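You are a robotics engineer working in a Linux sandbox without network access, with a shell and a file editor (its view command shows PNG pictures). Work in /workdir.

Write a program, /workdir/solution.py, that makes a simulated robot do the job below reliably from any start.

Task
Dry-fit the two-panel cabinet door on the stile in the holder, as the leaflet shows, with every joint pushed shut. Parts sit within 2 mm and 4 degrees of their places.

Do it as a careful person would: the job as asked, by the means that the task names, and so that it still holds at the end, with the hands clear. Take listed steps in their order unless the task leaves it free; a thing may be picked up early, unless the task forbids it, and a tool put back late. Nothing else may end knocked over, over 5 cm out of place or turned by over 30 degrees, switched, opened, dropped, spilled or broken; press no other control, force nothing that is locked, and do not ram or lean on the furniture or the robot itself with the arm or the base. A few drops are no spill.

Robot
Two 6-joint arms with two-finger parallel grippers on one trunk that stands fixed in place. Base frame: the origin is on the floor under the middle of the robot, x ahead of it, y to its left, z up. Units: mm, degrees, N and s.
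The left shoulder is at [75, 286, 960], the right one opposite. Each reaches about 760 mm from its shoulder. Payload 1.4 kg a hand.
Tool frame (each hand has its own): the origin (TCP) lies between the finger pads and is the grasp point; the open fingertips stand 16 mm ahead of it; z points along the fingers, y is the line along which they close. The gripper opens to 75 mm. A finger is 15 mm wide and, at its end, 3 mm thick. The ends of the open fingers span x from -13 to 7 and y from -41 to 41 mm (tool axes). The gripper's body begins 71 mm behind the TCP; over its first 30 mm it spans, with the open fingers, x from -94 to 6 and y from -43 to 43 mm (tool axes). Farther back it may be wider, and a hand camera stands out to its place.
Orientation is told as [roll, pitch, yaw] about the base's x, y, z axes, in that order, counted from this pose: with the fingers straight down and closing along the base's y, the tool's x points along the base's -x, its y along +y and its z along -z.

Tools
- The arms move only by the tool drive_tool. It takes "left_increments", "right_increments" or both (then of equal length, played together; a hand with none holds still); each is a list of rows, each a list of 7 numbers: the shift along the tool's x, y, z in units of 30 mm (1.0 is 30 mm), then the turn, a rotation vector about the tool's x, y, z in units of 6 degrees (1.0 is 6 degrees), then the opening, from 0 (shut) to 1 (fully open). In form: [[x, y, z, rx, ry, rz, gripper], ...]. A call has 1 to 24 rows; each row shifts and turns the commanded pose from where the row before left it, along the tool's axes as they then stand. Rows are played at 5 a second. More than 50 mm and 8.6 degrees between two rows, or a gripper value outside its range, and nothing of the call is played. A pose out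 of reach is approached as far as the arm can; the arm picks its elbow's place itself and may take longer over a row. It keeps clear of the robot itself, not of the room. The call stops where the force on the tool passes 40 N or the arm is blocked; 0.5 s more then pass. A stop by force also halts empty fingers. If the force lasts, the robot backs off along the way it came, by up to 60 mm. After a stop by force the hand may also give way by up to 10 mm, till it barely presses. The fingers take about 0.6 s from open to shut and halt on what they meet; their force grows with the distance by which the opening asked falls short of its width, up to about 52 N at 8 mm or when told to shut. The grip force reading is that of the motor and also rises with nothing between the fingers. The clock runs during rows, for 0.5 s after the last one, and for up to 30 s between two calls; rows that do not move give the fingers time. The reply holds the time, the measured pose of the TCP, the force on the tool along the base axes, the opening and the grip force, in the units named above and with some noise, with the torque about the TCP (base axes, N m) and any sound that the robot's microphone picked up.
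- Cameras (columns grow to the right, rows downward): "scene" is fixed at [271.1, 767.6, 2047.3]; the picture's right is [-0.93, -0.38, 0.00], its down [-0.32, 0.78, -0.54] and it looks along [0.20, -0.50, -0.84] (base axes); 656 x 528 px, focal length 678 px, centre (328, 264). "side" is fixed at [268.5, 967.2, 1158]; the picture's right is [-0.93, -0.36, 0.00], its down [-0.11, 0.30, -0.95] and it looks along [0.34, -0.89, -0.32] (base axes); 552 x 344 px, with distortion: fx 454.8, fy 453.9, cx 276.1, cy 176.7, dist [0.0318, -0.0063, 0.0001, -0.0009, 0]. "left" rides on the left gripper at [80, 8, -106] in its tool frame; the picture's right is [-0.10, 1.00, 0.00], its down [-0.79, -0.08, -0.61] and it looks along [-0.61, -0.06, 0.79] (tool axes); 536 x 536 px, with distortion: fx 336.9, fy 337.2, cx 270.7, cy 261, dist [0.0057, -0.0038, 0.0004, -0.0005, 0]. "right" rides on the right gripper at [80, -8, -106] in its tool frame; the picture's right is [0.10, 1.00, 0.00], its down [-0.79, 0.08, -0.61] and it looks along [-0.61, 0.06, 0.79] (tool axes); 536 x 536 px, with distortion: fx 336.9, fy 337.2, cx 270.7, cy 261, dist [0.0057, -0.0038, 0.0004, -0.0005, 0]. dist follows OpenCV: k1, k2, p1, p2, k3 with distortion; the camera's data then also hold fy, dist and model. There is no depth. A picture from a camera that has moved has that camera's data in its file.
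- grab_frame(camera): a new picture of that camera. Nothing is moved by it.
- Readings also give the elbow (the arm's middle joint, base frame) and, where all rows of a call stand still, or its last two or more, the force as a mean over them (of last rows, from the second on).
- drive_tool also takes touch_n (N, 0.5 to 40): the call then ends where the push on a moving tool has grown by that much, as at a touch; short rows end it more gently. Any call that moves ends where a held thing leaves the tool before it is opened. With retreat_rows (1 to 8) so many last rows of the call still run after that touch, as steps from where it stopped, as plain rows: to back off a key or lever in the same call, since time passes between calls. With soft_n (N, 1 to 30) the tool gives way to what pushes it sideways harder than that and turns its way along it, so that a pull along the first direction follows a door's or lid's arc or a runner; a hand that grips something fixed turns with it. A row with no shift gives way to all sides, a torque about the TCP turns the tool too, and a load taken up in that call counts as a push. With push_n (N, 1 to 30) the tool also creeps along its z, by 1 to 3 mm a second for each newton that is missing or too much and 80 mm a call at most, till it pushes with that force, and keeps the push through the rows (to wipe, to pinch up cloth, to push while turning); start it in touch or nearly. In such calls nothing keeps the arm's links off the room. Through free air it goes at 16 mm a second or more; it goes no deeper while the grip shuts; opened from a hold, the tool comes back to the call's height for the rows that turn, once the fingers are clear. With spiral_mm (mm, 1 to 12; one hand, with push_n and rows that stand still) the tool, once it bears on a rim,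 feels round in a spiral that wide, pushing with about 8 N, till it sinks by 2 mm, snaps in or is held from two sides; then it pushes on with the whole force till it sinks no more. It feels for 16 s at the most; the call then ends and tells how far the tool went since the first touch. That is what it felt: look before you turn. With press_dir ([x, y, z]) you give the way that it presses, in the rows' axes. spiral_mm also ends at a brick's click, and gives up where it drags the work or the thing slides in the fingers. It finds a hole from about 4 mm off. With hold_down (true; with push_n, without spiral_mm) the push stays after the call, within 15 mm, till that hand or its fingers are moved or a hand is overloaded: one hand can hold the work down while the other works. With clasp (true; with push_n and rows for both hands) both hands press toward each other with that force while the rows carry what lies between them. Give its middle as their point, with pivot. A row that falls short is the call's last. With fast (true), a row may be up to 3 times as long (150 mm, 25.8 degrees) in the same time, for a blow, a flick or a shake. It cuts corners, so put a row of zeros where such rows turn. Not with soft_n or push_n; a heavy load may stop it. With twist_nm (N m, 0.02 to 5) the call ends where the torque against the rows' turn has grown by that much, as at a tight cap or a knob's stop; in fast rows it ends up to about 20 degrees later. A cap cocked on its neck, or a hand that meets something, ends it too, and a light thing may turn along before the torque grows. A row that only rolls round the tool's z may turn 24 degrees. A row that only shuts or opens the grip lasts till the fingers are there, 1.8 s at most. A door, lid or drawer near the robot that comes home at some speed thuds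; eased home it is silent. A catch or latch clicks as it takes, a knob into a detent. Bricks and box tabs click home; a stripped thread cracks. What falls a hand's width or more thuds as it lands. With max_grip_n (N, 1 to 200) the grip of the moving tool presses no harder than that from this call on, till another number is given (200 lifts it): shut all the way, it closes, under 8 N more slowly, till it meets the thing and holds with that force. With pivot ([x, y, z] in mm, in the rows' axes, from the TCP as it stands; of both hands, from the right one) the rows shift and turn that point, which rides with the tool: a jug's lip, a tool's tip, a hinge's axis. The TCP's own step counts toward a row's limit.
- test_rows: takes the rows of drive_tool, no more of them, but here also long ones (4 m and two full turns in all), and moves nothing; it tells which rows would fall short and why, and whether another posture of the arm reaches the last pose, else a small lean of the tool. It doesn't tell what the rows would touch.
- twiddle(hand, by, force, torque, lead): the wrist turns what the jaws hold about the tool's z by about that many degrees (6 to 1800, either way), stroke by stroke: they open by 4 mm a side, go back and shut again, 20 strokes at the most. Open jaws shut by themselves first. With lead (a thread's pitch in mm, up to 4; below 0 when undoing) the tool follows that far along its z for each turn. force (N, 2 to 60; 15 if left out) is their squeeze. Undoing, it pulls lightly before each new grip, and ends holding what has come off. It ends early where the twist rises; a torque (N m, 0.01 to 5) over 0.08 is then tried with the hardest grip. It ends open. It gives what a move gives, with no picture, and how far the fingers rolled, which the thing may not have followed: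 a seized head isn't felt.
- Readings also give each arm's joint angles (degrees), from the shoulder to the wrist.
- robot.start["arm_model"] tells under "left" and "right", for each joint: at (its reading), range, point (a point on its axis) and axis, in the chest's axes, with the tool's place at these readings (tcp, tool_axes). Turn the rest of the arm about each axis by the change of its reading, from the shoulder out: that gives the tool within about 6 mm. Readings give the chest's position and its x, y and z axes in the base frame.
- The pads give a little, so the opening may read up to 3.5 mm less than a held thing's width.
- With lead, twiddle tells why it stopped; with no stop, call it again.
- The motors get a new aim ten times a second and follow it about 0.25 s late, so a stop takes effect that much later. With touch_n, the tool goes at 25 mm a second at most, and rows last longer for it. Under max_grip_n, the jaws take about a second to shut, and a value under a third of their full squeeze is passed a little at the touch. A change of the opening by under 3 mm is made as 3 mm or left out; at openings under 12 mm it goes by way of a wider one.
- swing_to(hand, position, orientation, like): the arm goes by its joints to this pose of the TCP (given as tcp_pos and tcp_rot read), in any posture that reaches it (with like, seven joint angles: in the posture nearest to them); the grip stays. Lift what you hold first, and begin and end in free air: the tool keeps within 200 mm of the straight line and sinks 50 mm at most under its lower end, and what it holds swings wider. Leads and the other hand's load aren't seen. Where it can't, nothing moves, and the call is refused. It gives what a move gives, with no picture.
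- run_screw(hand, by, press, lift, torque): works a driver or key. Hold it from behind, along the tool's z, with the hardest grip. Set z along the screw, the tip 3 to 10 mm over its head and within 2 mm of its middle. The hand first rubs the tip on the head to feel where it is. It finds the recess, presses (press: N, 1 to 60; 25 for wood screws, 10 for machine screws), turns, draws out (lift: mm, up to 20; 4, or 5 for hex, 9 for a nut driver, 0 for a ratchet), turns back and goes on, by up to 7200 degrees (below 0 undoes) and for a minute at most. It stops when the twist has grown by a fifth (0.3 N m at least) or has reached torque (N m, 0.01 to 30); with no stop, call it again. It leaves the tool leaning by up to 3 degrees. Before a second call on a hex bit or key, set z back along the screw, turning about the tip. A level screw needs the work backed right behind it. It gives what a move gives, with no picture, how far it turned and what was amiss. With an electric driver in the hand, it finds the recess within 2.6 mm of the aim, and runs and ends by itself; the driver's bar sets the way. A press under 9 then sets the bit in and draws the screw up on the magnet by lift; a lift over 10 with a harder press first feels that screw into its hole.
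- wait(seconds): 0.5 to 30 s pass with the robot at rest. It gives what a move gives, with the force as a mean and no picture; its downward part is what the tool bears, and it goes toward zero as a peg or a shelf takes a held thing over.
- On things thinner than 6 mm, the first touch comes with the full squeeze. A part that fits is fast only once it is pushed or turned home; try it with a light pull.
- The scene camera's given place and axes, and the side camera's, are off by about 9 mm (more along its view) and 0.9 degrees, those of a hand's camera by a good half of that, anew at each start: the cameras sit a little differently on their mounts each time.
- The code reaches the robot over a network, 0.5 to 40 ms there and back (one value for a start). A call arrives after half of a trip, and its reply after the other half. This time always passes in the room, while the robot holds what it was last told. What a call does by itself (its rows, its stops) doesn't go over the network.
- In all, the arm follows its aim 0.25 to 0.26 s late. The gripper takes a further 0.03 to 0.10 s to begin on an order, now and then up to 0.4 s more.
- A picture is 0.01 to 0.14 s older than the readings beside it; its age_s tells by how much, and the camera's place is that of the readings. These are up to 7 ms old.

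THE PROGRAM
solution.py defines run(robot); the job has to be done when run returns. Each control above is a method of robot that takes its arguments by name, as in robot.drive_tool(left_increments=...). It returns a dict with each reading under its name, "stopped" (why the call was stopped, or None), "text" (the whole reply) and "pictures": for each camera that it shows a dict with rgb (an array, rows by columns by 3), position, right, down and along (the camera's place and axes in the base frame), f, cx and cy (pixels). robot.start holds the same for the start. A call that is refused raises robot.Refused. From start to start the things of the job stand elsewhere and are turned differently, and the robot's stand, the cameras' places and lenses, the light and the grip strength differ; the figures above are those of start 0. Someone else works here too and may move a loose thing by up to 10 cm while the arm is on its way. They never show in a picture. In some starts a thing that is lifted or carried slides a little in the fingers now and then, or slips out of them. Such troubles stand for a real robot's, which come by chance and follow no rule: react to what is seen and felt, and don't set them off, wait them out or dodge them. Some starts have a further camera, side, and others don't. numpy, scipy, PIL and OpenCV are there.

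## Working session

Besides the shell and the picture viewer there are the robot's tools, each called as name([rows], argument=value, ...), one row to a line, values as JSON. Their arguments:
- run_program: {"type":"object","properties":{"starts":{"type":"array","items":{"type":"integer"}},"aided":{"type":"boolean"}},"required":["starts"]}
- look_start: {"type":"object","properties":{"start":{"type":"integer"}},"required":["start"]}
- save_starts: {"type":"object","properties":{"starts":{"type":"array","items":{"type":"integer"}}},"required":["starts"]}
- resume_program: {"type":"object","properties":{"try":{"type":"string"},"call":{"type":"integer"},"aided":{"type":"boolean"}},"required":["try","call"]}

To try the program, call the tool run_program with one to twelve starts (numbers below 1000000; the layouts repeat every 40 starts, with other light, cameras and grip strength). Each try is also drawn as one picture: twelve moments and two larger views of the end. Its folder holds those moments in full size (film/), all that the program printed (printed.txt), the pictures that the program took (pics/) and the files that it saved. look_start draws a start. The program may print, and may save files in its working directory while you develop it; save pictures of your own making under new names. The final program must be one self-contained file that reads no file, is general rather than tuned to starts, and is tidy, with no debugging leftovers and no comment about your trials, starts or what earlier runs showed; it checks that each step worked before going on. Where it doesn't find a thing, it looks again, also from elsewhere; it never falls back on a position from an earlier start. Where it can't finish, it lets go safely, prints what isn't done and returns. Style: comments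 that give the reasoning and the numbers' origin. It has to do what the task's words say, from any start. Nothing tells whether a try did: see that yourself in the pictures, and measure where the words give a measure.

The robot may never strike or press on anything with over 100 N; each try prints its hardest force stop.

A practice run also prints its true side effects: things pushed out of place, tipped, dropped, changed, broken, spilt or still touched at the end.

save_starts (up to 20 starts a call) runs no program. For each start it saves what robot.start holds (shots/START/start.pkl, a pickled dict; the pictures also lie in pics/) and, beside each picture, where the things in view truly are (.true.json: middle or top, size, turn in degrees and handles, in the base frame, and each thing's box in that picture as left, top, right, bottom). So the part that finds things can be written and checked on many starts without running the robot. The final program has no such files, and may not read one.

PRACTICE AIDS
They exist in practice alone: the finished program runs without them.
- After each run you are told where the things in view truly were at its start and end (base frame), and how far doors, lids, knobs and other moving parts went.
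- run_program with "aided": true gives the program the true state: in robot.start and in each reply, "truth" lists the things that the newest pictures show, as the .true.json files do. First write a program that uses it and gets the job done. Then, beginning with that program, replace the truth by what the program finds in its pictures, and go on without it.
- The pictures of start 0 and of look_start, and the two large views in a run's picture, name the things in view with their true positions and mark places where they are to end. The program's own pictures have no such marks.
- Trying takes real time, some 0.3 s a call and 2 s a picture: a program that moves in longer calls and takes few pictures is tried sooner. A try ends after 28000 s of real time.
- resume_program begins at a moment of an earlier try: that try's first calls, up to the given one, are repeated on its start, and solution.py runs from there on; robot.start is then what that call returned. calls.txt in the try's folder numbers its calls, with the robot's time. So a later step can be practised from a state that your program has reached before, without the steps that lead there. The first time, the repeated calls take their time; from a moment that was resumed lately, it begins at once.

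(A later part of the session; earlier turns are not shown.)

```bash
cd /workdir; cat src/k_finding.py; cat dev/hook.py dev/sim.py dev/stub.py; cat trc ev mo
```

```text
# ---------------------------------------------------------------------------
# Finding things anywhere on the bench
# ---------------------------------------------------------------------------

BENCH = np.array([(-275, -640), (400, 640)])        # the bench top, measured from the holder
REACHED = np.array([(400, -250), (750, 250)])       # where a holder can be that both arms reach
FOUND = 0.42                                        # true finds have a merit of 0.5 to 0.9
MOUNTING = np.array([9, 9, 15, 0.9, 0.9, 0.9])       # how far a room's camera is off its data
UNKNOWN = 0.35                                      # the share of any colour where nothing is seen


def ramp(value, low, high):
    return np.clip((value - low) / (high - low), 0, 1)


def materials(view, centre):
    """How much each pixel looks like each material. The grey bench sets the white balance."""
    rgb = cv2.GaussianBlur(view.rgb.astype(np.float32), (0, 0), 1.0) + 1
    spots = np.column_stack(grid(range(-200, 300, 10), range(-560, 561, 10), [TABLE])) + (*centre, 0)
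    u, v = view.project(spots[view.shows(spots)]).astype(int).T
    samples = rgb[v, u][np.argsort(rgb[v, u].sum(1))]
    rgb /= np.median(samples[len(samples) // 10:len(samples) * 6 // 10], axis=0)
    light, (r, g, b) = rgb.mean(2), np.moveaxis(rgb / rgb.sum(2, keepdims=True), 2, 0)
    # Against the bench, r - b is 0.06 to 0.2 for wood and over 0.26 for the stained panels.
    orange, red = ramp(r - b, 0.21, 0.27), ramp(r - g, 0.32, 0.4)
    wood = ramp(r - b, 0.035, 0.075) * (1 - orange)
    return {"wood": wood * ramp(light, 1.1, 1.9), "beech": ramp(r - b, 0.06, 0.1) * ramp(light, 1.3, 2.0),
            "brown": wood * (1 - ramp(light, 1.9, 2.4)), "orange": orange * (1 - red),
            "white": (1 - ramp(r - b, 0.1, 0.16)) * ramp(light, 1.6, 2.4)}


def sample(view, image, points):
    """The image's values where the points are seen (... x n x 3)."""
    uv = view.project(points.astype(np.float32)).astype(np.float32).reshape(-1, points.shape[-2], 2)
    values = [cv2.remap(image, uv[at:at + 30000], None, cv2.INTER_NEAREST, borderValue=UNKNOWN)
              for at in range(0, len(uv), 30000)]
    return np.concatenate(values).reshape(points.shape[:-1])


def carried(group, motion):
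    """Copies of a group of bodies, moved; the first carries the others."""
    copies = [copy.copy(body) for body in group]
    for body in copies:
        body.T, body.carrier = motion @ body.T, None if body is copies[0] else copies[0]
    return copies


def surface(body):
    """Points spread over a body's top, or over its face if it is a sheet."""
    points = np.column_stack(grid(*[np.linspace(-0.75, 0.75, 3 + int(h / 60)) * h
                                    for h in body.shape.half])) + body.shape.middle
    if body.shape is LEAFLET:
        points[:, 1] = 0.57 * points[:, 2] - 96
    points = apply(body.T, points)
    if body.shape is not LEAFLET and body.carrier is None:
        points[:, 2] = apply(body.T, body.shape.hulls[0])[:, 2].max()
    elif body.carrier:
        points = points[points[:, 2] > points[:, 2].mean() + 1]
    return np.unique(points.round(), axis=0)


class Search:
    """Looks through one picture. What known bodies cover counts neither for nor against a find."""

    def __init__(self, cell, view):
        self.cell, self.view = cell, view
        centre = cell.holder.T[:2, 3] if cell.holder else REACHED.mean(0)
        self.colours, self.area = materials(view, centre), BENCH + centre if cell.holder else REACHED

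    def uncovered(self):
        covered = np.zeros(self.view.rgb.shape[:2], np.uint8)
        for body in self.cell.bodies + self.view.screens:
            for hull in body.shape.hulls:
                points = apply(body.T, hull)
                if (apply(inv(self.view.T), points)[:, 2] > 5).all():
                    cv2.fillConvexPoly(covered, cv2.convexHull(
                        self.view.project(points).round().astype(np.int32)), 1)
        return {name: np.where(covered, UNKNOWN, image) for name, image in self.colours.items()}

    def filling(self, colours, group, places):
        """How well the bodies' own colours fill them, with the group shifted to each place."""
        return np.mean([sample(self.view, colours[body.shape.colour], surface(body) + places[:, None])
                        .mean(1) for body in group], 0)

    def guesses(self, colours, group, count):
        """The likeliest places for a group: its colours lie inside its outline, and not outside."""
        view, found, kept = copy.copy(self.view), [], []
        view.screens, size = [], norm(group[0].shape.half[:2] if group[0].shape is LEAFLET
                                      else group[0].shape.half)
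        step = np.clip(size / 12, 3, 12)
        places = np.column_stack(grid(*(np.arange(*ends, step) for ends in self.area.T), [0]))
        middle = sample(view, cv2.dilate(colours[group[-1].shape.colour], np.ones((9, 9))),
                        (places + group[0].T[:3, 3] + Z * group[0].shape.middle[2])[:, None])
        places = places[(middle[:, 0] >= UNKNOWN) | (len(group) > 1)]
        eye, sight = view.T[:3, 3], view.T[:3, 2]
        ahead = (eye + sight * (TABLE - eye[2]) / min(sight[2], -0.3)) * (1, 1, 0)
        for yaw in np.arange(-180, 0, min(step / size / DEG, 15)) if len(places) else ():
            turned = carried(group, pose(rz(yaw)))
            filled = self.filling(colours, turned, places)
            index = np.argsort(-filled)[:1500]
            near, score = places[index], filled[index] / 2
            probe = carried(turned, shift(*ahead))
            for body in probe:
                edges = Edges(view, body, probe)
                index = np.flatnonzero(edges.outline)
                index = index[::len(index) // 36 + 1]
                for sign in (1, -1) if len(index) else ():
                    points = edges.P[index] - ahead - sign * 0.75 * step * unit(edges.rate[index])
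                    score += sign / len(probe) * sample(view, colours[body.shape.colour],
                                                        points + near[:, None]).mean(1)
            found += [(score[i], *near[i, :2], yaw) for i in np.argsort(-score)[:60]]
        for _, x, y, yaw in sorted(found, reverse=True):
            if len(kept) < count and all(np.hypot(x - a, y - b) + abs(np.sin((yaw - c) * DEG)) * size
                                         > 2 * step for a, b, c in kept):
                kept.append((x, y, yaw))
                yield carried(group, pose(rz(yaw), (x, y, 0)))

    def merit(self, group, colours, mm=6):
        """Fits a group to the picture; near 1 if all its edges and its colours are there."""
        lead = group[0]
        freedom = Freedom(group, pose(EYE, lead.T[:3, 3]),
                          [mm, mm, mm / 6, 0.3, 0.3, min(mm, 9) / norm(lead.shape.half) / DEG])
        scene = list(dict.fromkeys(self.cell.bodies + group))
        share, length = Fit([self.view], group, scene, [freedom], mm).support()
        return share * length / (length + 2) * np.sqrt(self.filling(colours, group, 0 * EYE)[0])

    def gone(self, group):
        """Whether a group should show in the picture, and does not."""
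        points, eye = surface(group[0]), self.view.T[:3, 3]
        others = [body for body in self.cell.bodies if body not in group] + self.view.screens
        if (self.view.shows(points) & (first_hit(eye, points, others) > 1)).mean() < 0.6:
            return False
        before = [body.T for body in group]
        merit = self.merit(group, self.colours, 5 if group[0].examined else 12)
        moved = norm(before[0][:3, 3] - group[0].T[:3, 3])
        if merit < 0.5 or moved > 4: say('still', group[0].name, '%.2f' % merit, moved.round())
        if group[0].examined and moved < 8:     # what the hands' cameras told is more exact
            for body, T in zip(group, before):
                body.T = T
        else:
            group[0].examined = False
        return merit < 0.7 * FOUND

    def find(self, group, least=FOUND):
        """Puts the group at the best of its likely places, in any of its stances."""
        colours, cell = self.uncovered(), self.cell
        lead = group[0]
        rivals = [(self.merit(guess, colours, max(6, norm(lead.shape.half) / 12)), guess)
                  for stance in stances(group)
                  for guess in self.guesses(colours, stance, 4 if cell.holder else 12)]
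        rivals = [(merit, guess) for merit, guess in rivals if not overlaps(core(guess[0]), cell.bodies) and (
            not isinstance(lead, Part) or abs(at_rest(cell, guess[0]) - guess[0].T)[2, 3] < 7)]
        # A part may also be in the seat that is next to be filled, or have dropped back into its tray.
        places = [(seat.T, None) for seat in cell.open_seats()[:1] if seat.kind.shape is lead.shape]
        if isinstance(lead, Part) and lead.home and lead.home[0] in cell.bodies:
            places.append((lead.home[0].T @ lead.home[1], lead.home[0]))
        for T, tray in places:
            guess = [Body(lead.name, lead.shape, T, tray)]
            if not overlaps(core(guess[0]), [body for body in cell.bodies if body.shape is lead.shape]):
                rivals.append((self.merit(guess, self.colours, 1.5), guess))
        merit, found = max(rivals, key=lambda rival: rival[0], default=(0, None))
        say('find', group[0].name, '%.2f' % merit, found and log6(found[0].T))
        if merit > least:
            for body, twin in zip(group, found):
                body.T = twin.T
            lead.carrier = found[0].carrier
            cell.bodies += group
            cell.missing[:] = [other for other in cell.missing if other[0] is not lead]


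def stances(group):
    """The ways in which a group can rest on the bench, each placed at the origin."""
    lead = group[0]
    if not isinstance(lead, Part):
        return [carried(group, shift(z=lead.T[2, 3]) @ inv(lead.T))]
    turns = (rx(90), EYE) if lead.shape in (STILE, PANEL) else (rx(90), EYE, ry(90))
    return [[Body(lead.name, lead.shape, pose(R, Z * (TABLE + up + np.abs(R[2]) @ lead.shape.half)))]
            for R in turns for up in ((0, PLATE) if lead.shape is STILE else (0,))]


def core(body):
    axis = body.shape.half.argmax()
    return apply(body.T, body.shape.middle
                 + np.outer(np.linspace(-0.8, 0.8, 20), EYE[axis] * body.shape.half))


def at_rest(cell, body):
    """The body's pose when it is set down on the bench, or on the holder's plate if it is over it."""
    over = (np.abs(apply(inv(cell.holder.T), core(body))[:, :2]) < HOLDER.half[:2]).all(1).any()
    height = TABLE + PLATE * over + np.abs(body.T[2, :3]) @ body.shape.half
    return shift(z=height - body.T[2, 3]) @ body.T


def fixed_view(cell, camera):
    """A picture from a camera of the room, which is first set right against what is well known."""
    view = cell.picture(camera)
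    known = [body for body in cell.bodies if (body.carrier or body).examined]
    share = 0.5 if camera in cell.cameras else 1.0
    view.T = cell.cameras.get(camera, view.T)
    if known:
        fit = Fit([view], known, cell.bodies, [Freedom([view], view.T, share * MOUNTING)], 25 * share)
        if fit.support()[0] < 0.4:
            fit.place(0 * fit.x)
    cell.cameras[camera] = view.T
    return view


def searches(cell):
    """One picture after the other: from the room's cameras, then from the hands'."""
    for camera in ("scene", "side"):
        if camera in cell.robot.start["pictures"]:
            yield Search(cell, fixed_view(cell, camera))
    patches = ((200, 300), (-90, 300), (110, 0), (-90, 0), (-90, -330), (150, -330))
    for x, y in patches if cell.holder else ():
        arm = cell.right if y < 0 else cell.left
        with contextlib.suppress(Setback):
            cell.park(arm.other)
            calibrate(cell, arm)
            points = cell.holder.T[:3, 3] + (x, y, 0) + corners((-90, -130, -30), (90, 130, -30))
            cell.watch(arm, points, dips=(40, 52, 64), ranges=(340, 420, 500))
            views = [cell.view(arm)]
            cell.look([arm], views=views)
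            yield Search(cell, views[0])


def survey(cell):
    """Checks that everything is still where it was, and searches for what is not."""
    for arm in cell.arms:
        cell.park(arm)
    for count, search in enumerate(searches(cell)):
        for body in cell.leaders() if count == 0 else ():
            if search.gone(cell.group(body)):
                cell.lose(body)
        # Big things come first, as a small one may look like a piece of a big one.
        for group in sorted(cell.missing, key=lambda group: -norm(group[0].shape.half)):
            search.find(group)
        if not cell.missing:
            break
    needed = [group[0].name for group in cell.missing if group[-1].shape not in (BLOCK, STAND)]
    if needed:
        raise Setback("not found: " + ", ".join(needed))
    for arm in cell.arms:
        calibrate(cell, arm)
    for body in sorted(cell.leaders(), key=lambda body: body.T[1, 3]):
        if not body.examined:
            examine(cell, body)


def find_holder(cell):
    """All else is measured from the holder, so an error in its place does no harm."""
    holder = Body("holder", HOLDER, shift(z=TABLE + 34.5))
    cell.missing.append([holder])
    for arm in cell.arms:
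        cell.park(arm)
    for search in searches(cell):
        search.find([holder], 0.75 * FOUND)
        if holder in cell.bodies:
            break
    else:
        cell.missing.clear()
        raise Setback("the holder is not found")
    view = search.view
    Fit([view], [holder], [holder], [on_bench(holder, 30, 3), Freedom([view], view.T, MOUNTING)], 6)
    cell.holder, cell.seats, holder.examined = holder, seats(holder), True
    # Other people's benches adjoin on both sides, and odds and ends stand along the back.
    x, y, _ = holder.T[:3, 3]
    cell.keep_out += [zone((x - 300, y + side * 650, 0), (x + 500, y + side * 1400, 930))
                      for side in (-1, 1)] + [zone((x + 300, y - 650, 0), (x + 900, y + 650, 1500))]
    cell.unseen = [zone((x + 40, y - 650, 0), (x + 300, y + 650, 1010)),
                   zone((x - 100, y - 650, 0), (x + 300, y + 650, 890))]


def calibrate(cell, arm):
    """Learns where the arm's camera and fingers truly are, from five views of the holder."""
    postures = []
    while len(arm.sightings) < 5:
        cell.park(arm.other)
        if not arm.sightings and not postures:
            cell.find_fingers(arm)
        if len(postures) == 10:
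            raise Setback(f"the {arm.name} camera does not find the holder")
        cell.watch(arm, apply(cell.holder.T, np.outer((-150, -50, 50, 150), X)), fresh=postures,
                   ranges=(190, 260, 340, 420))
        postures.append(arm.q)
        cell.look([arm], [], 30 if arm.sightings else 70)


def rivals(cell, part):
    """All the ways in which a part that was seen from afar may truly lie, with their freedoms."""
    axis = part.shape.half.argmax()
    kinds = (NARROW_KIND, WIDE_KIND) if part.name == "rail" else (part.kind,)
    start = part.T
    for kind, roll in itertools.product(kinds, range(0, 360, 30)):
        rolled = start @ pose(turn(axis, roll))
        if roll < 180 or kind in (STILE_KIND, NARROW_KIND):
            part.kind, part.T = kind, rolled
            if roll % 90 == 0:
                part.T = at_rest(cell, part)
                yield cell.resting(part, 5), 1.0
            # It may also be propped up on something, which is less likely.
            part.T = rolled
            yield Freedom([part], rolled, [5, 5, 5, *(3 + 6 * EYE[axis])]), 0.93


def examine(cell, body):
    """A close look from the side shows just how a thing lies, and which face has the grooves."""
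    group, postures, single = cell.group(body), [], isinstance(body, Part)
    arms = sorted(cell.arms, key=lambda arm: -arm.side * (body.T[1, 3] - cell.holder.T[1, 3]))
    for arm in (arms[0], arms[0], arms[1], arms[0]):
        cell.park(arm.other)
        try:
            cell.watch(arm, np.vstack([apply(b.T, b.shape.vertices) for b in group]), fresh=postures,
                       across=[body.T[:3, body.shape.half.argmax()] * single], dips=(40, 52, 64),
                       ranges=(220, 280, 350, 420))
        except Setback:
            continue
        postures.append(arm.q)
        views = [cell.view(arm)]
        cell.look([arm], views=views)
        fit = Fit(views, group, cell.bodies, cell.loose(body, 12), 45)
        share, clear = fit.support()[0], True
        if single:
            results = []
            for freedom, likelihood in rivals(cell, body):
                trial = Fit(views, group, cell.bodies, [freedom], 14)
                results.append((trial.evidence(group) * likelihood, trial.support()[0], body.kind, body.T))
            evidence, share, body.kind, body.T = max(results, key=lambda result: result[0])
            margin = min(evidence - e for e, _, kind, T in results
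                         if kind is not body.kind or kind.flip_between(T, body.T, 40) is None)
            clear = margin > 0.02 * evidence + 1
            say('   ', 'ev %.0f margin %.1f' % (evidence, margin), body.shape.half)
        say('examine', body.name, arm.name, 'share %.2f' % share, log6(body.T)); show(views, group, cell.bodies)
        if share < (0.65 if single else 0.45):      # the trays are dark, so their edges are faint
            fit.place(0 * fit.x)
        elif clear:
            body.examined = True
            return
    cell.lose(body)
    raise Setback(f"the {body.name} is not seen clearly")
"""development logging: overlays of every look, trace of every call"""
from sim import *
import core
LOG=open('trace.txt','w'); N=[0,0]
def say(*a): print(f'[{N[1]}]',*a,file=LOG,flush=True)
core.say=say
_look=Cell.look
def look(self,arms,freedoms=(),reach=12,views=None,**k):
    t=time.time(); before={b:b.T for b in self.bodies}
    fit=_look(self,arms,freedoms,reach,views,**k); N[0]+=1
    ims=[]; at=0
    for v in fit.views:
        im=cv2.resize(v.rgb[:,:,::-1],None,fx=3,fy=3,interpolation=cv2.INTER_CUBIC); c=[]
        for e in fit.edges:
            if e.view is not v: continue
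            for u,m,w in zip(e.uv,fit.matched[at:],e.weight): cv2.circle(im,(int((u[0]+.5)*3),int((u[1]+.5)*3)),1,(0,255,0) if m>.45*w else (0,0,255),-1)
            at+=len(e.uv)
            if freedoms and e.body is freedoms[0].members[0] and len(e.uv): c=e.uv
        ims.append(cv2.resize(im,None,fx=1/3,fy=1/3,interpolation=cv2.INTER_AREA))
        x,y=np.clip((np.mean(c,0) if len(c) else v.centre)*3-268,0,np.array(im.shape[1::-1])-536).astype(int); ims.append(im[y:y+536,x:x+536])
    mosaic(ims,2,f'L{N[0]:03d}.jpg')
    say(f'look L{N[0]:03d}',[a.name for a in arms],fit.found,'sup %.2f/%d'%fit.support(),*['| %s %.2f/%d'%(f.members[0].name,*fit.support(f.members))+' '+str(f.spread@f.x) for f in freedoms],'cam %.1f/%.1f'%tuple(np.max([norm((f.spread@f.x).reshape(2,3)) for f in fit.freedoms[len(freedoms):]],0)),'%.1fs'%(time.time()-t))
    return fit
Cell.look=look
class Spy:
    def __init__(s,robot): s.r=robot; s.start=robot.start; s.Refused=robot.Refused; s.truth=None; s.last={}; s.seen={}
    def __getattr__(s,n):
        def f(**k):
            r=getattr(s.r,n)(**k); N[1]+=1
            if n=='grab_frame' and k['camera'] in ('scene','side'):
                if k['camera'] not in s.last: pickle.dump(r['pictures'][k['camera']],open(k['camera']+'.pkl','wb'))
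                s.last.update(r['pictures'])
            if r.get('truth'):
                s.truth=r['truth']
                for t in s.truth:
                    if t['name'] in ('tenon block','panel stand'):
                        p=np.r_[t['centre'],t['yaw']]; o=s.seen.setdefault(t['name'],p)
                        if norm(p-o)>2.5: say('MOVED',t['name'],p-o); s.seen[t['name']]=p
            extra=[l for l in r['text'].split('\n') if l and not l.startswith(('clock','left_','right_','chest','left joints','right joints','stops so far'))] if n!='grab_frame' else ''
            if extra: say(n,extra)
            return r
        return f
def true(cell,name):
    return [(t['centre'],t['yaw'],t['tilt']) for t in cell.robot.truth or [] if name in t['name']]
def show(views,bodies,scene):
    N[0]+=1; mosaic([draw(v,bodies,scene,2,col=(0,0,255)) for v in views],1,f'L{N[0]:03d}.jpg'); say(f'show L{N[0]:03d}')
core.show=show
_fv=core.fixed_view
def fixed_view(cell,camera):
    v=_fv(cell,camera); return v
_survey=core.survey
def survey(cell):
    try: _survey(cell)
    finally:
        if cell.robot.last.get('scene'):
            v=View(cell.robot.last['scene']); v.T=cell.cameras['scene']; show([v],cell.bodies,cell.bodies)
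core.survey=survey
_drive=core.drive_home
def drive_home(cell,seat):
    r=_drive(cell,seat)
    say('true',r,[t for t in true(cell,seat.part.name) if norm(np.array(t[0])-seat.T[:3,3])<45])
    return r
core.drive_home=drive_home
_complete=core.complete
def complete(cell,seat):
    dump(cell,f'state{N[1]:04d}.pkl'); _complete(cell,seat)
core.complete=complete
_regain=core.regain
def regain(cell):
    dump(cell,f'setback{N[1]:04d}.pkl'); _regain(cell)
core.regain=regain
def resume(robot,path):
    import traceback
    robot=Spy(robot); cell=undump(path,robot)
    for a in cell.arms: a.read(robot.start); a.anchor()
    try:
        for seat in cell.open_seats(): persist(cell,functools.partial(complete,cell,seat))
        persist(cell,functools.partial(finish,cell))
    except Exception: say(traceback.format_exc()[-1500:]); print('EXC')
    print('calls',N[1])
def go(robot):
    import traceback
    core.print=lambda *a: (say('PRINT',*a), print(*a) if 'setback' not in a[0] else 0)
    t=time.time()
    try: core.run(Spy(robot))
    except Exception: say(traceback.format_exc()[-1500:]); print('EXC')
    print('calls',N[1],'%.0fs'%(time.time()-t))
from core import *
HOLD=pickle.load(open('/workdir/dev/holders.pkl','rb'))
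class Fake:
    def __init__(s,n): s.start=load(n)
def world(cell,tr,h):
    """bodies from the truth"""
    cell.holder=Body('holder',HOLDER,pose(rz(-90),(h[0],h[1],774.5))); W=dict(stile=[],rail=[],tenon=[],panel=[])
    for t in tr:
        n=t['name']; c=np.array(t['centre'],float); R=rz(t['yaw'])
        if n=='door stile':
            if t['tilt']>45: R=R@rx(90 if np.sin(np.radians(t['yaw']))<0 else -90)
            else: c[2]+=.5
            W['stile'].append(Part('stile',STILE_KIND,pose(R,c)))
        elif 'rail' in n: W['rail'].append(Part(n,NARROW_KIND if 'narrow' in n else WIDE_KIND,pose(R@rx(90),c)))
        elif n=='beech tenon': W['tenon'].append(Part('tenon',TENON_KIND,pose(R,c)))
        elif n=='door panel': W['panel'].append(Part('panel',PANEL_KIND,pose(R,c)))
        elif n=='tenon block': W['block']=Body('block',BLOCK,pose(R,c))
    if len(W['panel'])==2: W['stand']=Body('stand',STAND,pose(W['panel'][0].T[:3,:3],np.r_[(W['panel'][0].T+W['panel'][1].T)[:2,3]/2,753]))
    cell.bodies=[cell.holder]+W['stile']+W['rail']+W['tenon']+W['panel']+[W[k] for k in('block','stand') if k in W]
    for p in W['tenon']: p.carrier=W.get('block')
    for p in W['panel']: p.carrier=W.get('stand')
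    return W

def leaflet(cell,c,yaw):
    sh=Shape().solid(np.array([(x,y,z) for x in(-210,210) for y,z in((-97,-133),(97,-133),(0,133))],float)).done()
    sh.boxes=[(np.array([0,0,z]),np.array([210,97*(133-z+22)/266,22])) for z in np.linspace(-111,111,6)]
    cell.bodies.append(Body('leaflet',sh,pose(rz(yaw),c)))

import core as _c
_named={id(v):k for k,v in vars(_c).items() if isinstance(v,(Shape,Kind))}
def dump(cell,path):
    class P(pickle.Pickler):
        def persistent_id(s,o): return 'robot' if o is cell.robot else _named.get(id(o))
    with open(path,'wb') as f: P(f).dump(cell)
def undump(path,robot=None):
    class U(pickle.Unpickler):
        def persistent_load(s,k): return robot if k=='robot' else getattr(_c,k)
    return U(open(path,'rb')).load()
import os; os.environ['OMP_NUM_THREADS']='1'
import sys; sys.path.insert(0,'/workdir/dev')
from hook import go
def run(robot): go(robot)
#!/bin/bash
# tr [start] : newest trace
d=$(ls -d /workdir/runs/*start$1 | tail -1); cat $d/trace.txt | sed 's/  */ /g; s/\[ /[/g; s/ \]/]/g' | cut -c1-${W:-240}
#!/bin/bash
# ev START : the events of the newest run
W=${W:-170} ./trc $1 | grep -v 'look L.*True\|show L\|PRINT setback\|] line \|] ev \|] find \|] examine \|clamped'
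#!/usr/bin/env python3
# mo START n1 n2 ... [-s scale] : mosaic of look pictures of the newest run
import sys,glob,cv2,numpy as np
a=sys.argv[1:]; s=None
if '-s' in a: s=float(a[-1]); a=a[:-2]
d=sorted(glob.glob(f'/workdir/runs/*start{a[0]}'))[-1] if '_' not in a[0] else '/workdir/runs/'+a[0]
ims=[cv2.imread(f'{d}/L{int(n):03d}.jpg') for n in a[1:]]
s=s or (1 if len(ims)==1 else .65)
ims=[cv2.resize(i,None,fx=s,fy=s,interpolation=cv2.INTER_AREA) for i in ims]
h=max(i.shape[0] for i in ims); w=max(i.shape[1] for i in ims)
ims=[np.pad(i,((0,h-i.shape[0]),(0,w-i.shape[1]),(0,0))) for i in ims]; n=min(2,len(ims))
while len(ims)%n: ims.append(0*ims[0])
cv2.imwrite('/workdir/dev/m.png',np.vstack([np.hstack(ims[i:i+n]) for i in range(0,len(ims),n)]))
```

View /workdir/start0/pics/000_scene.png

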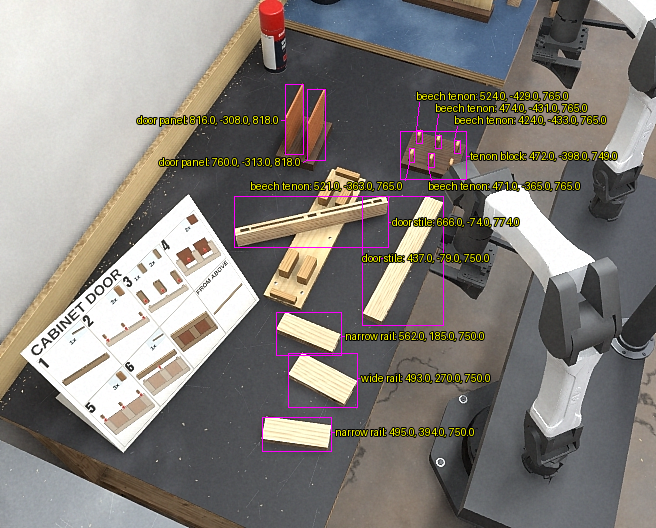

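```bash
cd /workdir; cat dev/core.py dev/ed.py dev/t9.py dev/t13.py dev/tab.py; ls runs | tail -5; ls runs/024_start36 | head -30; cd dev; python3 tab.py 2>&1 | cut -c1-220 | head -50
```

```text
import glob,sys,pickle,json,time,os
_src=''.join(open(f).read() for f in sorted(glob.glob('/workdir/src/[a-z]_*.py')))
exec(compile(_src,'/workdir/dev/all.py','exec')); open('/workdir/dev/all.py','w').write(_src)
from common import load,truth
np.set_printoptions(precision=1,suppress=True,linewidth=170)
def draw(v,bodies,scene=None,k=1,im=None,col=(0,255,0)):
    if im is None: im=cv2.resize(v.rgb[:,:,::-1],None,fx=k,fy=k,interpolation=cv2.INTER_CUBIC)
    for b in bodies:
        e=Edges(v,b,bodies if scene is None else scene)
        for u in e.uv: cv2.circle(im,(int((u[0]+.5)*k),int((u[1]+.5)*k)),1 if k>1 else 0,col,-1)
    return im
def mosaic(ims,n,path='/workdir/dev/m.png'):
    h=max(i.shape[0] for i in ims); w=max(i.shape[1] for i in ims)
    ims=[np.pad(i,((0,h-i.shape[0]),(0,w-i.shape[1]),(0,0))) for i in ims]
    while len(ims)%n: ims.append(np.zeros_like(ims[0]))
    cv2.imwrite(path,np.vstack([np.hstack(ims[i:i+n]) for i in range(0,len(ims),n)]))
def truth_bodies(tr):
    B=[]
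    for t in tr:
        sh={'door stile':STILE,'narrow rail':NARROW_RAIL,'wide rail':WIDE_RAIL,'door panel':PANEL,'tenon block':BLOCK,'panel stand':STAND,'beech tenon':TENON}.get(t['name'])
        if sh is None: continue
        c=list(t['centre'])
        if sh is STILE and t['tilt']==0: c[2]+=.5
        B.append(Body(t['name'],sh,pose(rz(t['yaw'])@rx(90 if t['tilt']==90 else 0),c)))
    return B
def sub(path,a,b,n=1):
    path='/workdir/src/'+[f for f in __import__('os').listdir('/workdir/src') if f.startswith(path+'_')][0]
    s=open(path).read(); assert a in s,(path,a); open(path,'w').write(s.replace(a,b) if n==0 else s.replace(a,b,n))
def cut(path,start,end,new):
    """replace from `start` up to (not including) `end` (None: end of file)"""
    path='/workdir/src/'+[f for f in __import__('os').listdir('/workdir/src') if f.startswith(path+'_')][0]
    s=open(path).read(); i=s.index(start); j=s.index(end,i+1) if end else len(s); open(path,'w').write(s[:i]+new+s[j:])
from sim import *
import core as C
C.say=lambda *a:0
for n in map(int,sys.argv[1:]):
    cell=Cell(Fake(n)); h=HOLD[n][1]; h=np.round((h[:2]-[-3,-10])/50)*50+[-3,-10]; W=world(cell,truth(n),h); out=[]; t0=time.time()
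    for a in cell.arms: a.q=PARKED
    pool=W['stile']+W['rail']+W['tenon']+W['panel']; cell.seats=seats(cell.holder)
    for s in cell.seats:
        try: p=choose(cell,s)
        except Setback: p=Part('x',s.kind,s.T); cell.bodies.append(p); out.append('none')
        else:
          if s.flip(p) is not None: out.append('in')
          else:
            P=Plan(cell,p,s); e=min((seat_options(cell,a,p,s,p.kind.grasps) for a in cell.arms),key=lambda o:o[0].min()); w=P.way or e[1][e[0].argmin()]
            out.append('%s%.1f%s'%(p.name[0],P.cost,'' if P.way else 'H')+('' if s.kind not in (STILE_KIND,PANEL_KIND) else '(%s,%s,%s)'%(int(P.lean) if np.isfinite(P.cost) else '-',w and w.lean,w and w.hold)))
        p.T=s.T; p.carrier=None; cell.seat(s,p,np.eye(4))
    print(n,h.astype(int),' '.join(out),'%.0fs'%(time.time()-t0),flush=True)
from sim import *
import core as C
C.say=lambda *a:0
PANEL_KIND.leans=(0,)
for n in map(int,sys.argv[1:]):
    cell=Cell(Fake(n)); h=HOLD[n][1]; h=np.round((h[:2]-[-3,-10])/50)*50+[-3,-10]; W=world(cell,truth(n),h)
    if 'stand' not in W: print(n,'no stand'); continue
    for a in cell.arms: a.q=PARKED
    cell.seats=seats(cell.holder)
    cell.bodies=[b for b in cell.bodies if b not in W['rail'] and b is not max(W['stile'],key=lambda p:p.T[0,3])]
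    for s in cell.seats[:7]:
        p=Part('x',s.kind,s.T); cell.bodies.append(p); cell.seat(s,p,np.eye(4))
    st=W['stand']; ps=sorted(W['panel'],key=lambda p:p.T[0,3]); T0=[b.T for b in [st]+ps]
    ax=st.T[:3,0]*np.sign(st.T[1,0]); out=[]
    for ang in (0,-12,12,-25,25,-40,40):
        M=about(T0[0][:3,3]+np.sign(ang)*31*ax,rz(ang))
        for b,T in zip([st]+ps,T0): b.T=M@T
        c=[]
        for p in ps:
            c.append(min(pick_options(cell,a,p)[0].min() for a in cell.arms)); cell.bodies.remove(p)
        cell.bodies+=ps; out.append('%d:%s'%(ang,'/'.join('%.1f'%x if np.isfinite(x) else '-' for x in c)))
    print(n,h[0].astype(int),T0[0][:2,3].round().astype(int),'%3.0f'%(np.degrees(np.arctan2(-ax[0],ax[1]))),' '.join(out),flush=True)
import json,pickle,sys,glob,os
for s in range(int(sys.argv[1]),int(sys.argv[2])):
    d=pickle.load(open(f'shots/{s}/start.pkl','rb')); d.update(d['pictures'])
    th={}
    for f in glob.glob(f'shots/{s}/pics/*.true.json'):
        for t in json.load(open(f))['things']:
            th[(t['name'],tuple(t['centre']))]=t
    print('== start',s,[c for c in ('scene','side') if c in d], d['scene']['position'],d['scene']['f'],d['scene']['rgb'].shape, d['left']['rgb'].shape,d['left']['f'], d['chest position'])
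    for k in sorted(th):
        t=th[k]
        if t['name']=='beech tenon': continue
        print('  ',t['name'],t['centre'],t['size'],t['yaw'],t['tilt'],t['foot_top_z'], {a:b for a,b in t.items() if a not in('name','centre','size','yaw','tilt','foot_top_z','box')} or '')
    print('   tenons',sum(1 for k in th if k[0]=='beech tenon'))
023_start17
024_start12
024_start20
024_start36
024_start5
L001.jpg
L002.jpg
L003.jpg
L004.jpg
L005.jpg
L006.jpg
L007.jpg
L008.jpg
L009.jpg
L010.jpg
L011.jpg
L012.jpg
L013.jpg
L014.jpg
L015.jpg
L016.jpg
L017.jpg
L018.jpg
L019.jpg
L020.jpg
L021.jpg
L022.jpg
L023.jpg
L024.jpg
L025.jpg
L026.jpg
L027.jpg
L028.jpg
L029.jpg
L030.jpg
Traceback (most recent call last):
  File "/workdir/dev/tab.py", line 2, in <module>
    for s in range(int(sys.argv[1]),int(sys.argv[2])):
                       ~~~~~~~~^^^
IndexError: list index out of range
```

```bash
cd /workdir; W=200 ./trc 36 | sed -n '/===== left panel/,$p' | head -70; ./mo 36 113 122 146 150 -s 0.8
```

```text
[420] ===== left panel
[425] show L112
[425] plan 3.5 right [39.6 0. 70. 0. 140. 0.] 30.0 None
[429] look L113 ['right'] False sup 0.32/151 | stand 0.32/151 [0. 0. 0. 0. 0. 0.] | panel 0.02/77 [0. 0. 0. 0. 0. 0.] | panel 0.51/51 [0. 0. 0. 0. 0. 0.] cam 0.0/0.0 0.7s
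[429] PRINT setback: the part is not where it was
[429] SETBACK the part is not where it was
[433] ===== left panel
[434] still stand 0.32 7.0
[436] look L114 ['right'] True sup 0.91/102 cam 0.7/0.3 0.1s
[436] examine stand right share 0.67 [715.8 -293.3 752.4 0.2 -0. -76.9]
[436] show L115
[436] show L116
[436] plan 4.8 right [-4.4 0. 72.2 0. 160. -0.] 40.0 None
[437] drive_tool ['heard: thud']
[439] look L117 ['right'] True sup 0.76/285 | stand 0.75/265 [0.7 0.1 -0.4 0.1 0.1 0.4] | panel 0.71/117 [-0.2 0. -0.2 -0.6 0.1 0.2] | panel 0.64/86 [-0.5 0. -0.1 -0.7 0. 0.1] cam 2.4/0.2 0.6s
[444] look L118 ['right'] True sup 0.73/257 | stand 0.73/249 [0.1 -1.8 -0.1 0. 0.1 -0.3] | panel 0.69/112 [-0.1 -0. -0.1 -0. 0.1 0.] | panel 0.62/75 [-0.3 0.1 0. -0.2 0.1 0.1] cam 0.8/0.2 0.6s
[446] PRINT setback: the jaws did not close on the panel
[446] SETBACK the jaws did not close on the panel
[448] MOVED panel stand [21. 4. 1. 0.]
[452] ===== left panel
[453] still stand 0.13 1.0
[453] find stand 0.44 [734.6 -286.1 752.1 0.1 -0. -77.2]
[455] look L119 ['right'] True sup 0.92/95 cam 0.6/0.3 0.1s
[455] examine stand right share 0.57 [736.6 -289.6 752.1 0.3 0. -77.4]
[455] show L120
[455] show L121
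[455] plan 5.0 right [-52.4 0. 72.2 0. 160. -0.] 40.0 None
[458] look L122 ['right'] False sup 0.60/381 | stand 0.56/341 [0. 0. 0. 0. 0. 0.] | panel 0.08/114 [0. 0. 0. 0. 0. 0.] | panel 0.65/100 [0. 0. 0. 0. 0. 0.] cam 0.0/0.0 0.7s
[458] PRINT setback: the part is not where it was
[458] SETBACK the part is not where it was
[462] ===== left panel
[463] still stand 0.46 5.0
[465] look L123 ['right'] True sup 0.93/96 cam 0.4/0.3 0.1s
[465] examine stand right share 0.84 [736.8 -289.4 751.9 0.4 -0.3 -77.6]
[465] show L124
[465] show L125
[465] plan 3.7 right [39.6 0. 70. 0. 140. 0.] 30.0 None
[468] look L126 ['right'] True sup 0.67/158 | stand 0.67/158 [-0. 5.4 -0.1 -0.1 -0.1 -0.2] | panel 0.71/78 [-0.5 0.1 -0.1 0.3 0. 0.1] | panel 0.64/55 [0.3 -0. 0.1 0.3 -0.1 0.] cam 0.5/0.0 0.6s
[471] look L127 ['right'] True sup 0.67/165 | stand 0.67/165 [-0.4 -0.8 -0. -0. 0. -0.2] | panel 0.69/81 [-0.1 0. -0.1 0.1 0. 0.] | panel 0.63/55 [0.2 -0. 0. 0.3 -0. -0.] cam 0.3/0.1 0.6s
[473] clamped 15.2 [1.6 0. 2.6 -0. 0.2 0.]
[474] MOVED panel stand [-1. -5. -1. 0.]
[474] drive_tool ['stopped in row 7 (right hand): the held thing left the tool; the commanded pose is now the measured one']
[474] PRINT setback: the right arm was stopped: stopped in row 7 (right hand): the held thing left the tool; the commanded pose is now the measured one
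[474] SETBACK the right arm was stopped: stopped in row 7 (right hand): the held thing left the tool; the commanded pose is now the measured one
[478] ===== left panel
[479] still stand 0.56 5.0
[479] find panel 0.34 [828.6 -398.9 743. 35.8 -105.8 -105.8]
[480] find panel 0.08 [915.5 -531.8 812. -0. -0. -60.6]
[483] look L128 ['left'] True sup 0.87/87 cam 1.0/0.2 0.1s
[483] find panel 0.14 [698.5 -197.6 812. 0. 0. 179.]
[485] look L129 ['left'] True sup 0.89/151 cam 0.5/0.1 0.1s
[485] find panel 0.00 [821.2 -69.4 743. 50.6 -92.6 -92.6]
[487] look L130 ['left'] True sup 0.87/196 cam 1.3/0.2 0.1s
[487] find panel 0.22 [771.4 -478.6 743.1 3.9 -125.4 -125.5]
[489] look L131 ['left'] True sup 0.89/227 cam 0.2/0.1 0.1s
[489] find panel 0.35 [531.4 -213.4 742.8 7.7 -123.5 -123.6]
[493] look L132 ['right'] True sup 0.89/148 cam 0.6/0.1 0.1s
[493] find panel 0.38 [892.8 -228.5 743. 24.8 -113.7 -113.7]
[495] look L133 ['right'] True sup 0.94/41 cam 0.4/0.1 0.1s
[495] find panel 0.43 [860.6 -172.9 742.9 84.2 -37.5 -37.4]
[497] look L134 ['right'] True sup 0.76/24 cam 0.6/0.2 0.1s
[497] ev -38 margin 8.2 [60.5 3. 72.]
[497] examine panel right share 0.01 [859.9 -172.1 743.9 -11.1 -98.3 75.1]
[497] show L135
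[500] look L136 ['right'] True sup 0.98/96 cam 0.4/0.1 0.1s
[500] ev -28 margin 4.5 [60.5 3. 72.]
[500] examine panel right share 0.01 [860.4 -171.7 742.8 33.6 -85.2 32.3]
[500] show L137
[505] look L138 ['right'] True sup 0.84/14 cam 0.4/0.1 0.1s
[505] ev -17 margin 1.7 [60.5 3. 72.]
```

View /workdir/dev/m.png

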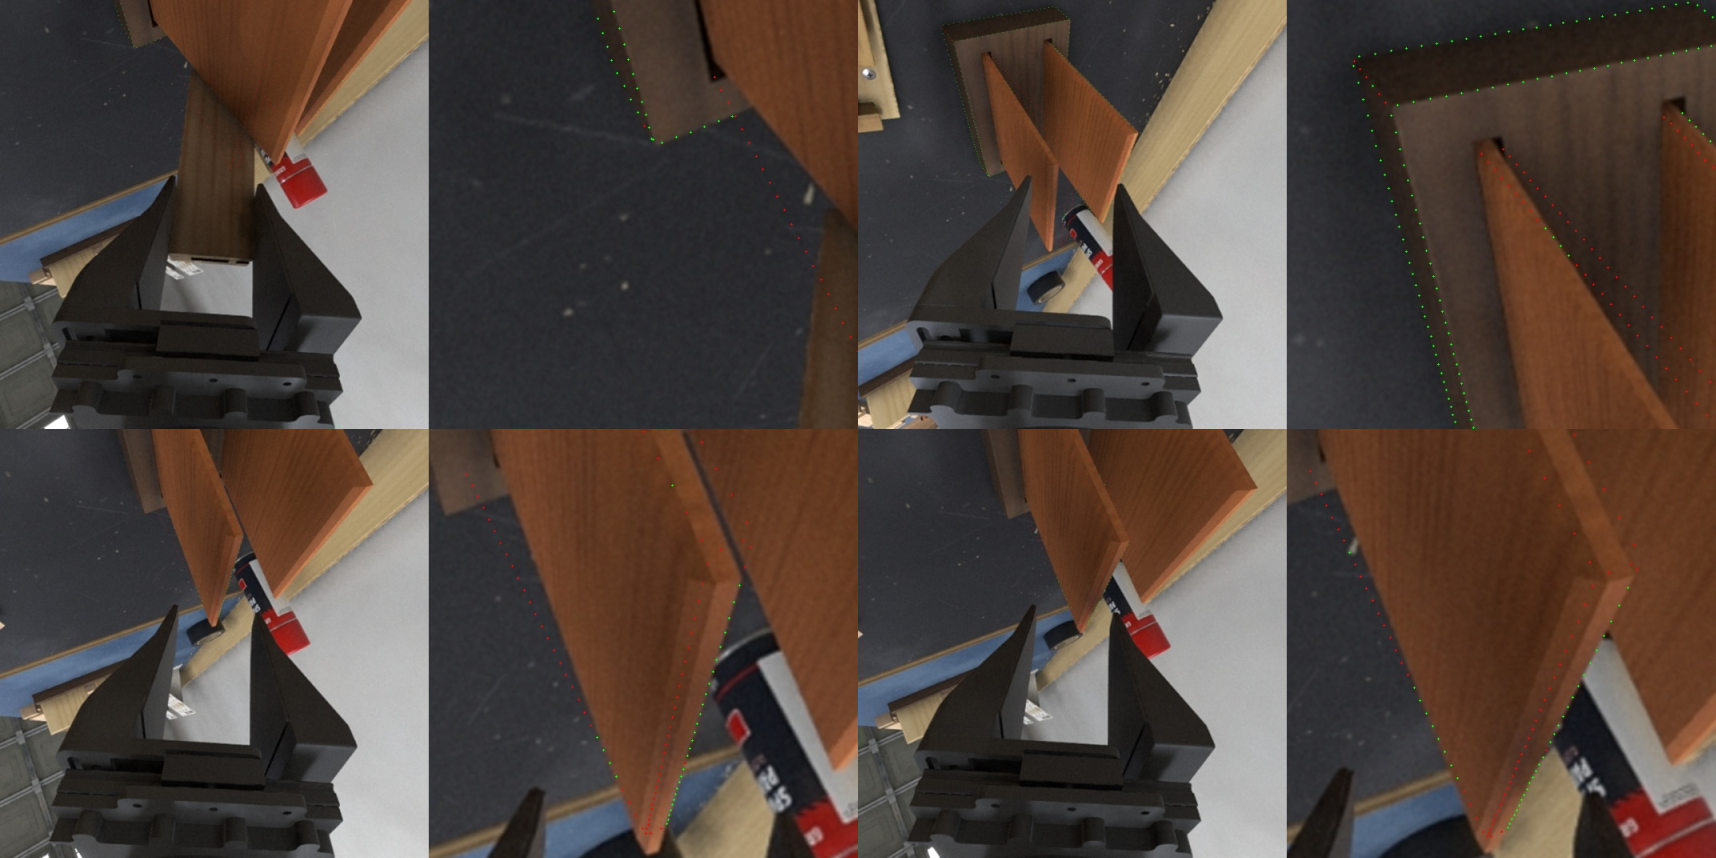

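```bash
cd /workdir; ls runs/024_start36/pics | tail -12; cat runs/024_start36/calls.txt | sed -n '520,545p' | cut -c1-150; W=200 ./trc 36 | grep -n 'L146\|L150'
```

```text
575_right.json
575_right.png
582_scene.json
582_scene.png
584_right.json
584_right.png
587_right.json
587_right.png
590_right.json
590_right.png
595_right.json
595_right.png
520 990.7 s grab_frame
521 992.0 s drive_tool
522 992.9 s drive_tool
523 994.0 s drive_tool
524 995.7 s drive_tool
525 1001.1 s drive_tool
526 1002.6 s drive_tool
527 1002.9 s grab_frame
528 1008.3 s drive_tool
529 1008.3 s grab_frame
530 1016.0 s drive_tool
531 1020.8 s drive_tool
532 1020.8 s grab_frame
533 1022.0 s drive_tool
534 1023.0 s drive_tool
535 1024.3 s drive_tool
536 1026.0 s drive_tool
537 1031.5 s drive_tool
538 1032.8 s drive_tool
539 1033.0 s grab_frame
540 1038.4 s drive_tool
541 1038.4 s grab_frame
542 1046.2 s drive_tool
543 1050.4 s drive_tool
544 1050.4 s grab_frame
545 1051.6 s drive_tool
329:[520] look L146 ['right'] False sup 0.33/89 | panel 0.33/89 [0. 0. 0. 0. 0. 0.] cam 0.0/0.0 0.7s
340:[532] look L150 ['right'] False sup 0.39/91 | panel 0.39/91 [0. 0. 0. 0. 0. 0.] cam 0.0/0.0 0.6s
```

```bash
cd /workdir/dev; python3 -c "
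import cv2,numpy as np
a=cv2.imread('../runs/024_start36/pics/532_right.png'); b=cv2.imread('../runs/024_start36/pics/520_right.png')
o=[cv2.resize(i[80:270,210:490],None,fx=4,fy=4,interpolation=cv2.INTER_CUBIC) for i in (a,)]
cv2.imwrite('m.png',np.hstack(o))"
```

```text
[ WARN:0@0.008] global loadsave.cpp:275 findDecoder imread_('../runs/024_start36/pics/532_right.png'): can't open/read file: check file path/integrity
[ WARN:0@0.008] global loadsave.cpp:275 findDecoder imread_('../runs/024_start36/pics/520_right.png'): can't open/read file: check file path/integrity
Traceback (most recent call last):
  File "<string>", line 4, in <module>
    o=[cv2.resize(i[80:270,210:490],None,fx=4,fy=4,interpolation=cv2.INTER_CUBIC) for i in (a,)]
                  ~^^^^^^^^^^^^^^^^
TypeError: 'NoneType' object is not subscriptable
```

View /workdir/dev/m.png

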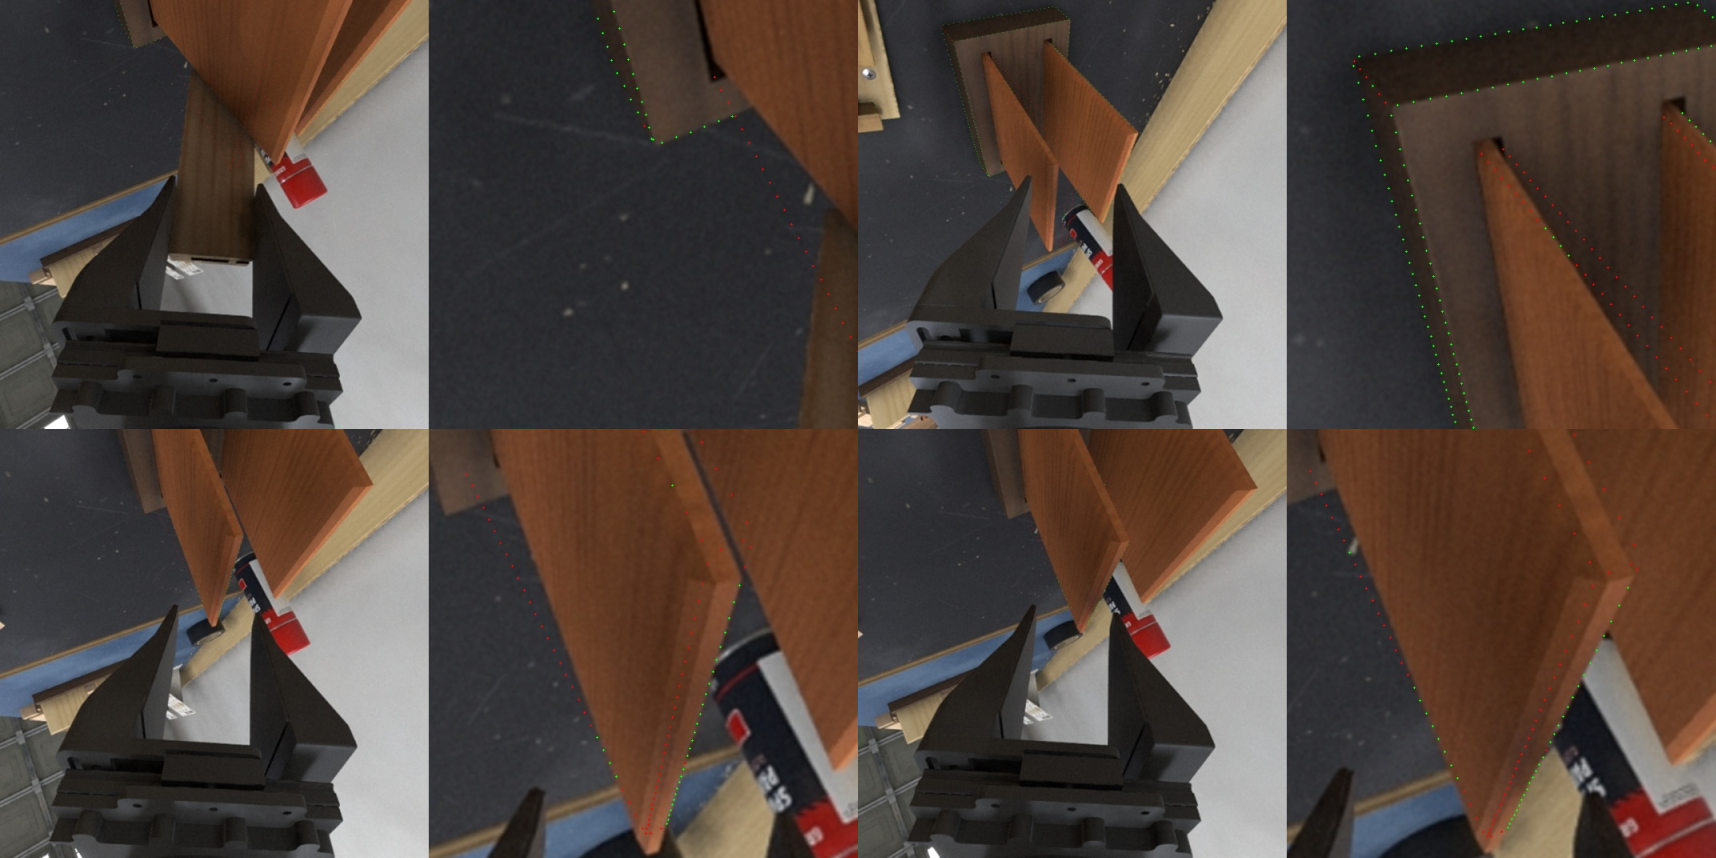

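```bash
cd /workdir/dev; ls ../runs/024_start36/pics | grep png | tail -28 | tr '\n' ' '; python3 -c "
import cv2,numpy as np
a=cv2.imread('../runs/024_start36/pics/535_right.png')
if a is None: a=cv2.imread('../runs/024_start36/L150.jpg')
o=[cv2.resize(i[80:270,210:490],None,fx=4,fy=4,interpolation=cv2.INTER_CUBIC) for i in (a,)]
cv2.imwrite('m.png',np.hstack(o))"
```

```text
500_right.png 505_scene.png 507_right.png 510_right.png 513_right.png 521_scene.png 522_side.png 525_left.png 527_left.png 529_left.png 531_left.png 535_right.png 537_right.png 540_right.png 543_right.png 548_right.png 553_scene.png 556_right.png 559_right.png 563_right.png 570_scene.png 572_right.png 575_right.png 582_scene.png 584_right.png 587_right.png 590_right.png 595_right.png 
```

View /workdir/dev/m.png

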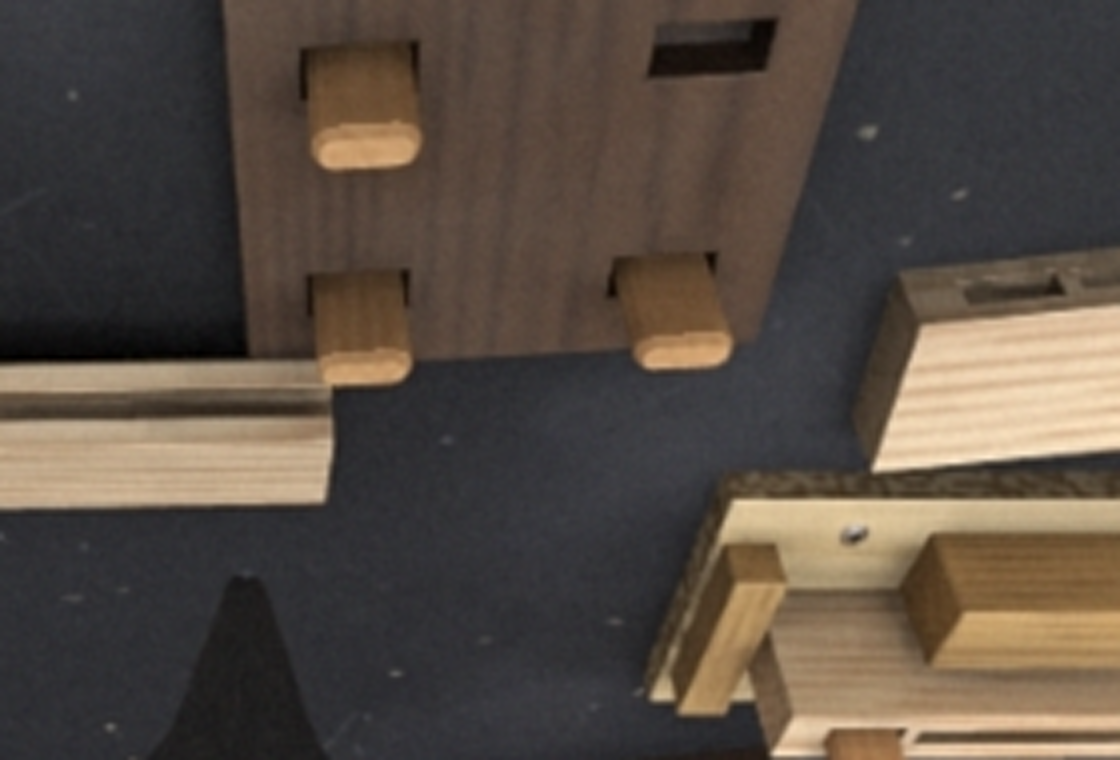

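```bash
cd /workdir/dev; python3 -c "
import cv2,numpy as np
o=[cv2.resize(cv2.imread('../runs/024_start36/pics/%d_right.png'%n)[80:270,210:490],None,fx=3,fy=3,interpolation=cv2.INTER_CUBIC) for n in (563,575,587,595)]
cv2.imwrite('m.png',np.vstack([np.hstack(o[:2]),np.hstack(o[2:])]))"
```

```text
(no output)
```

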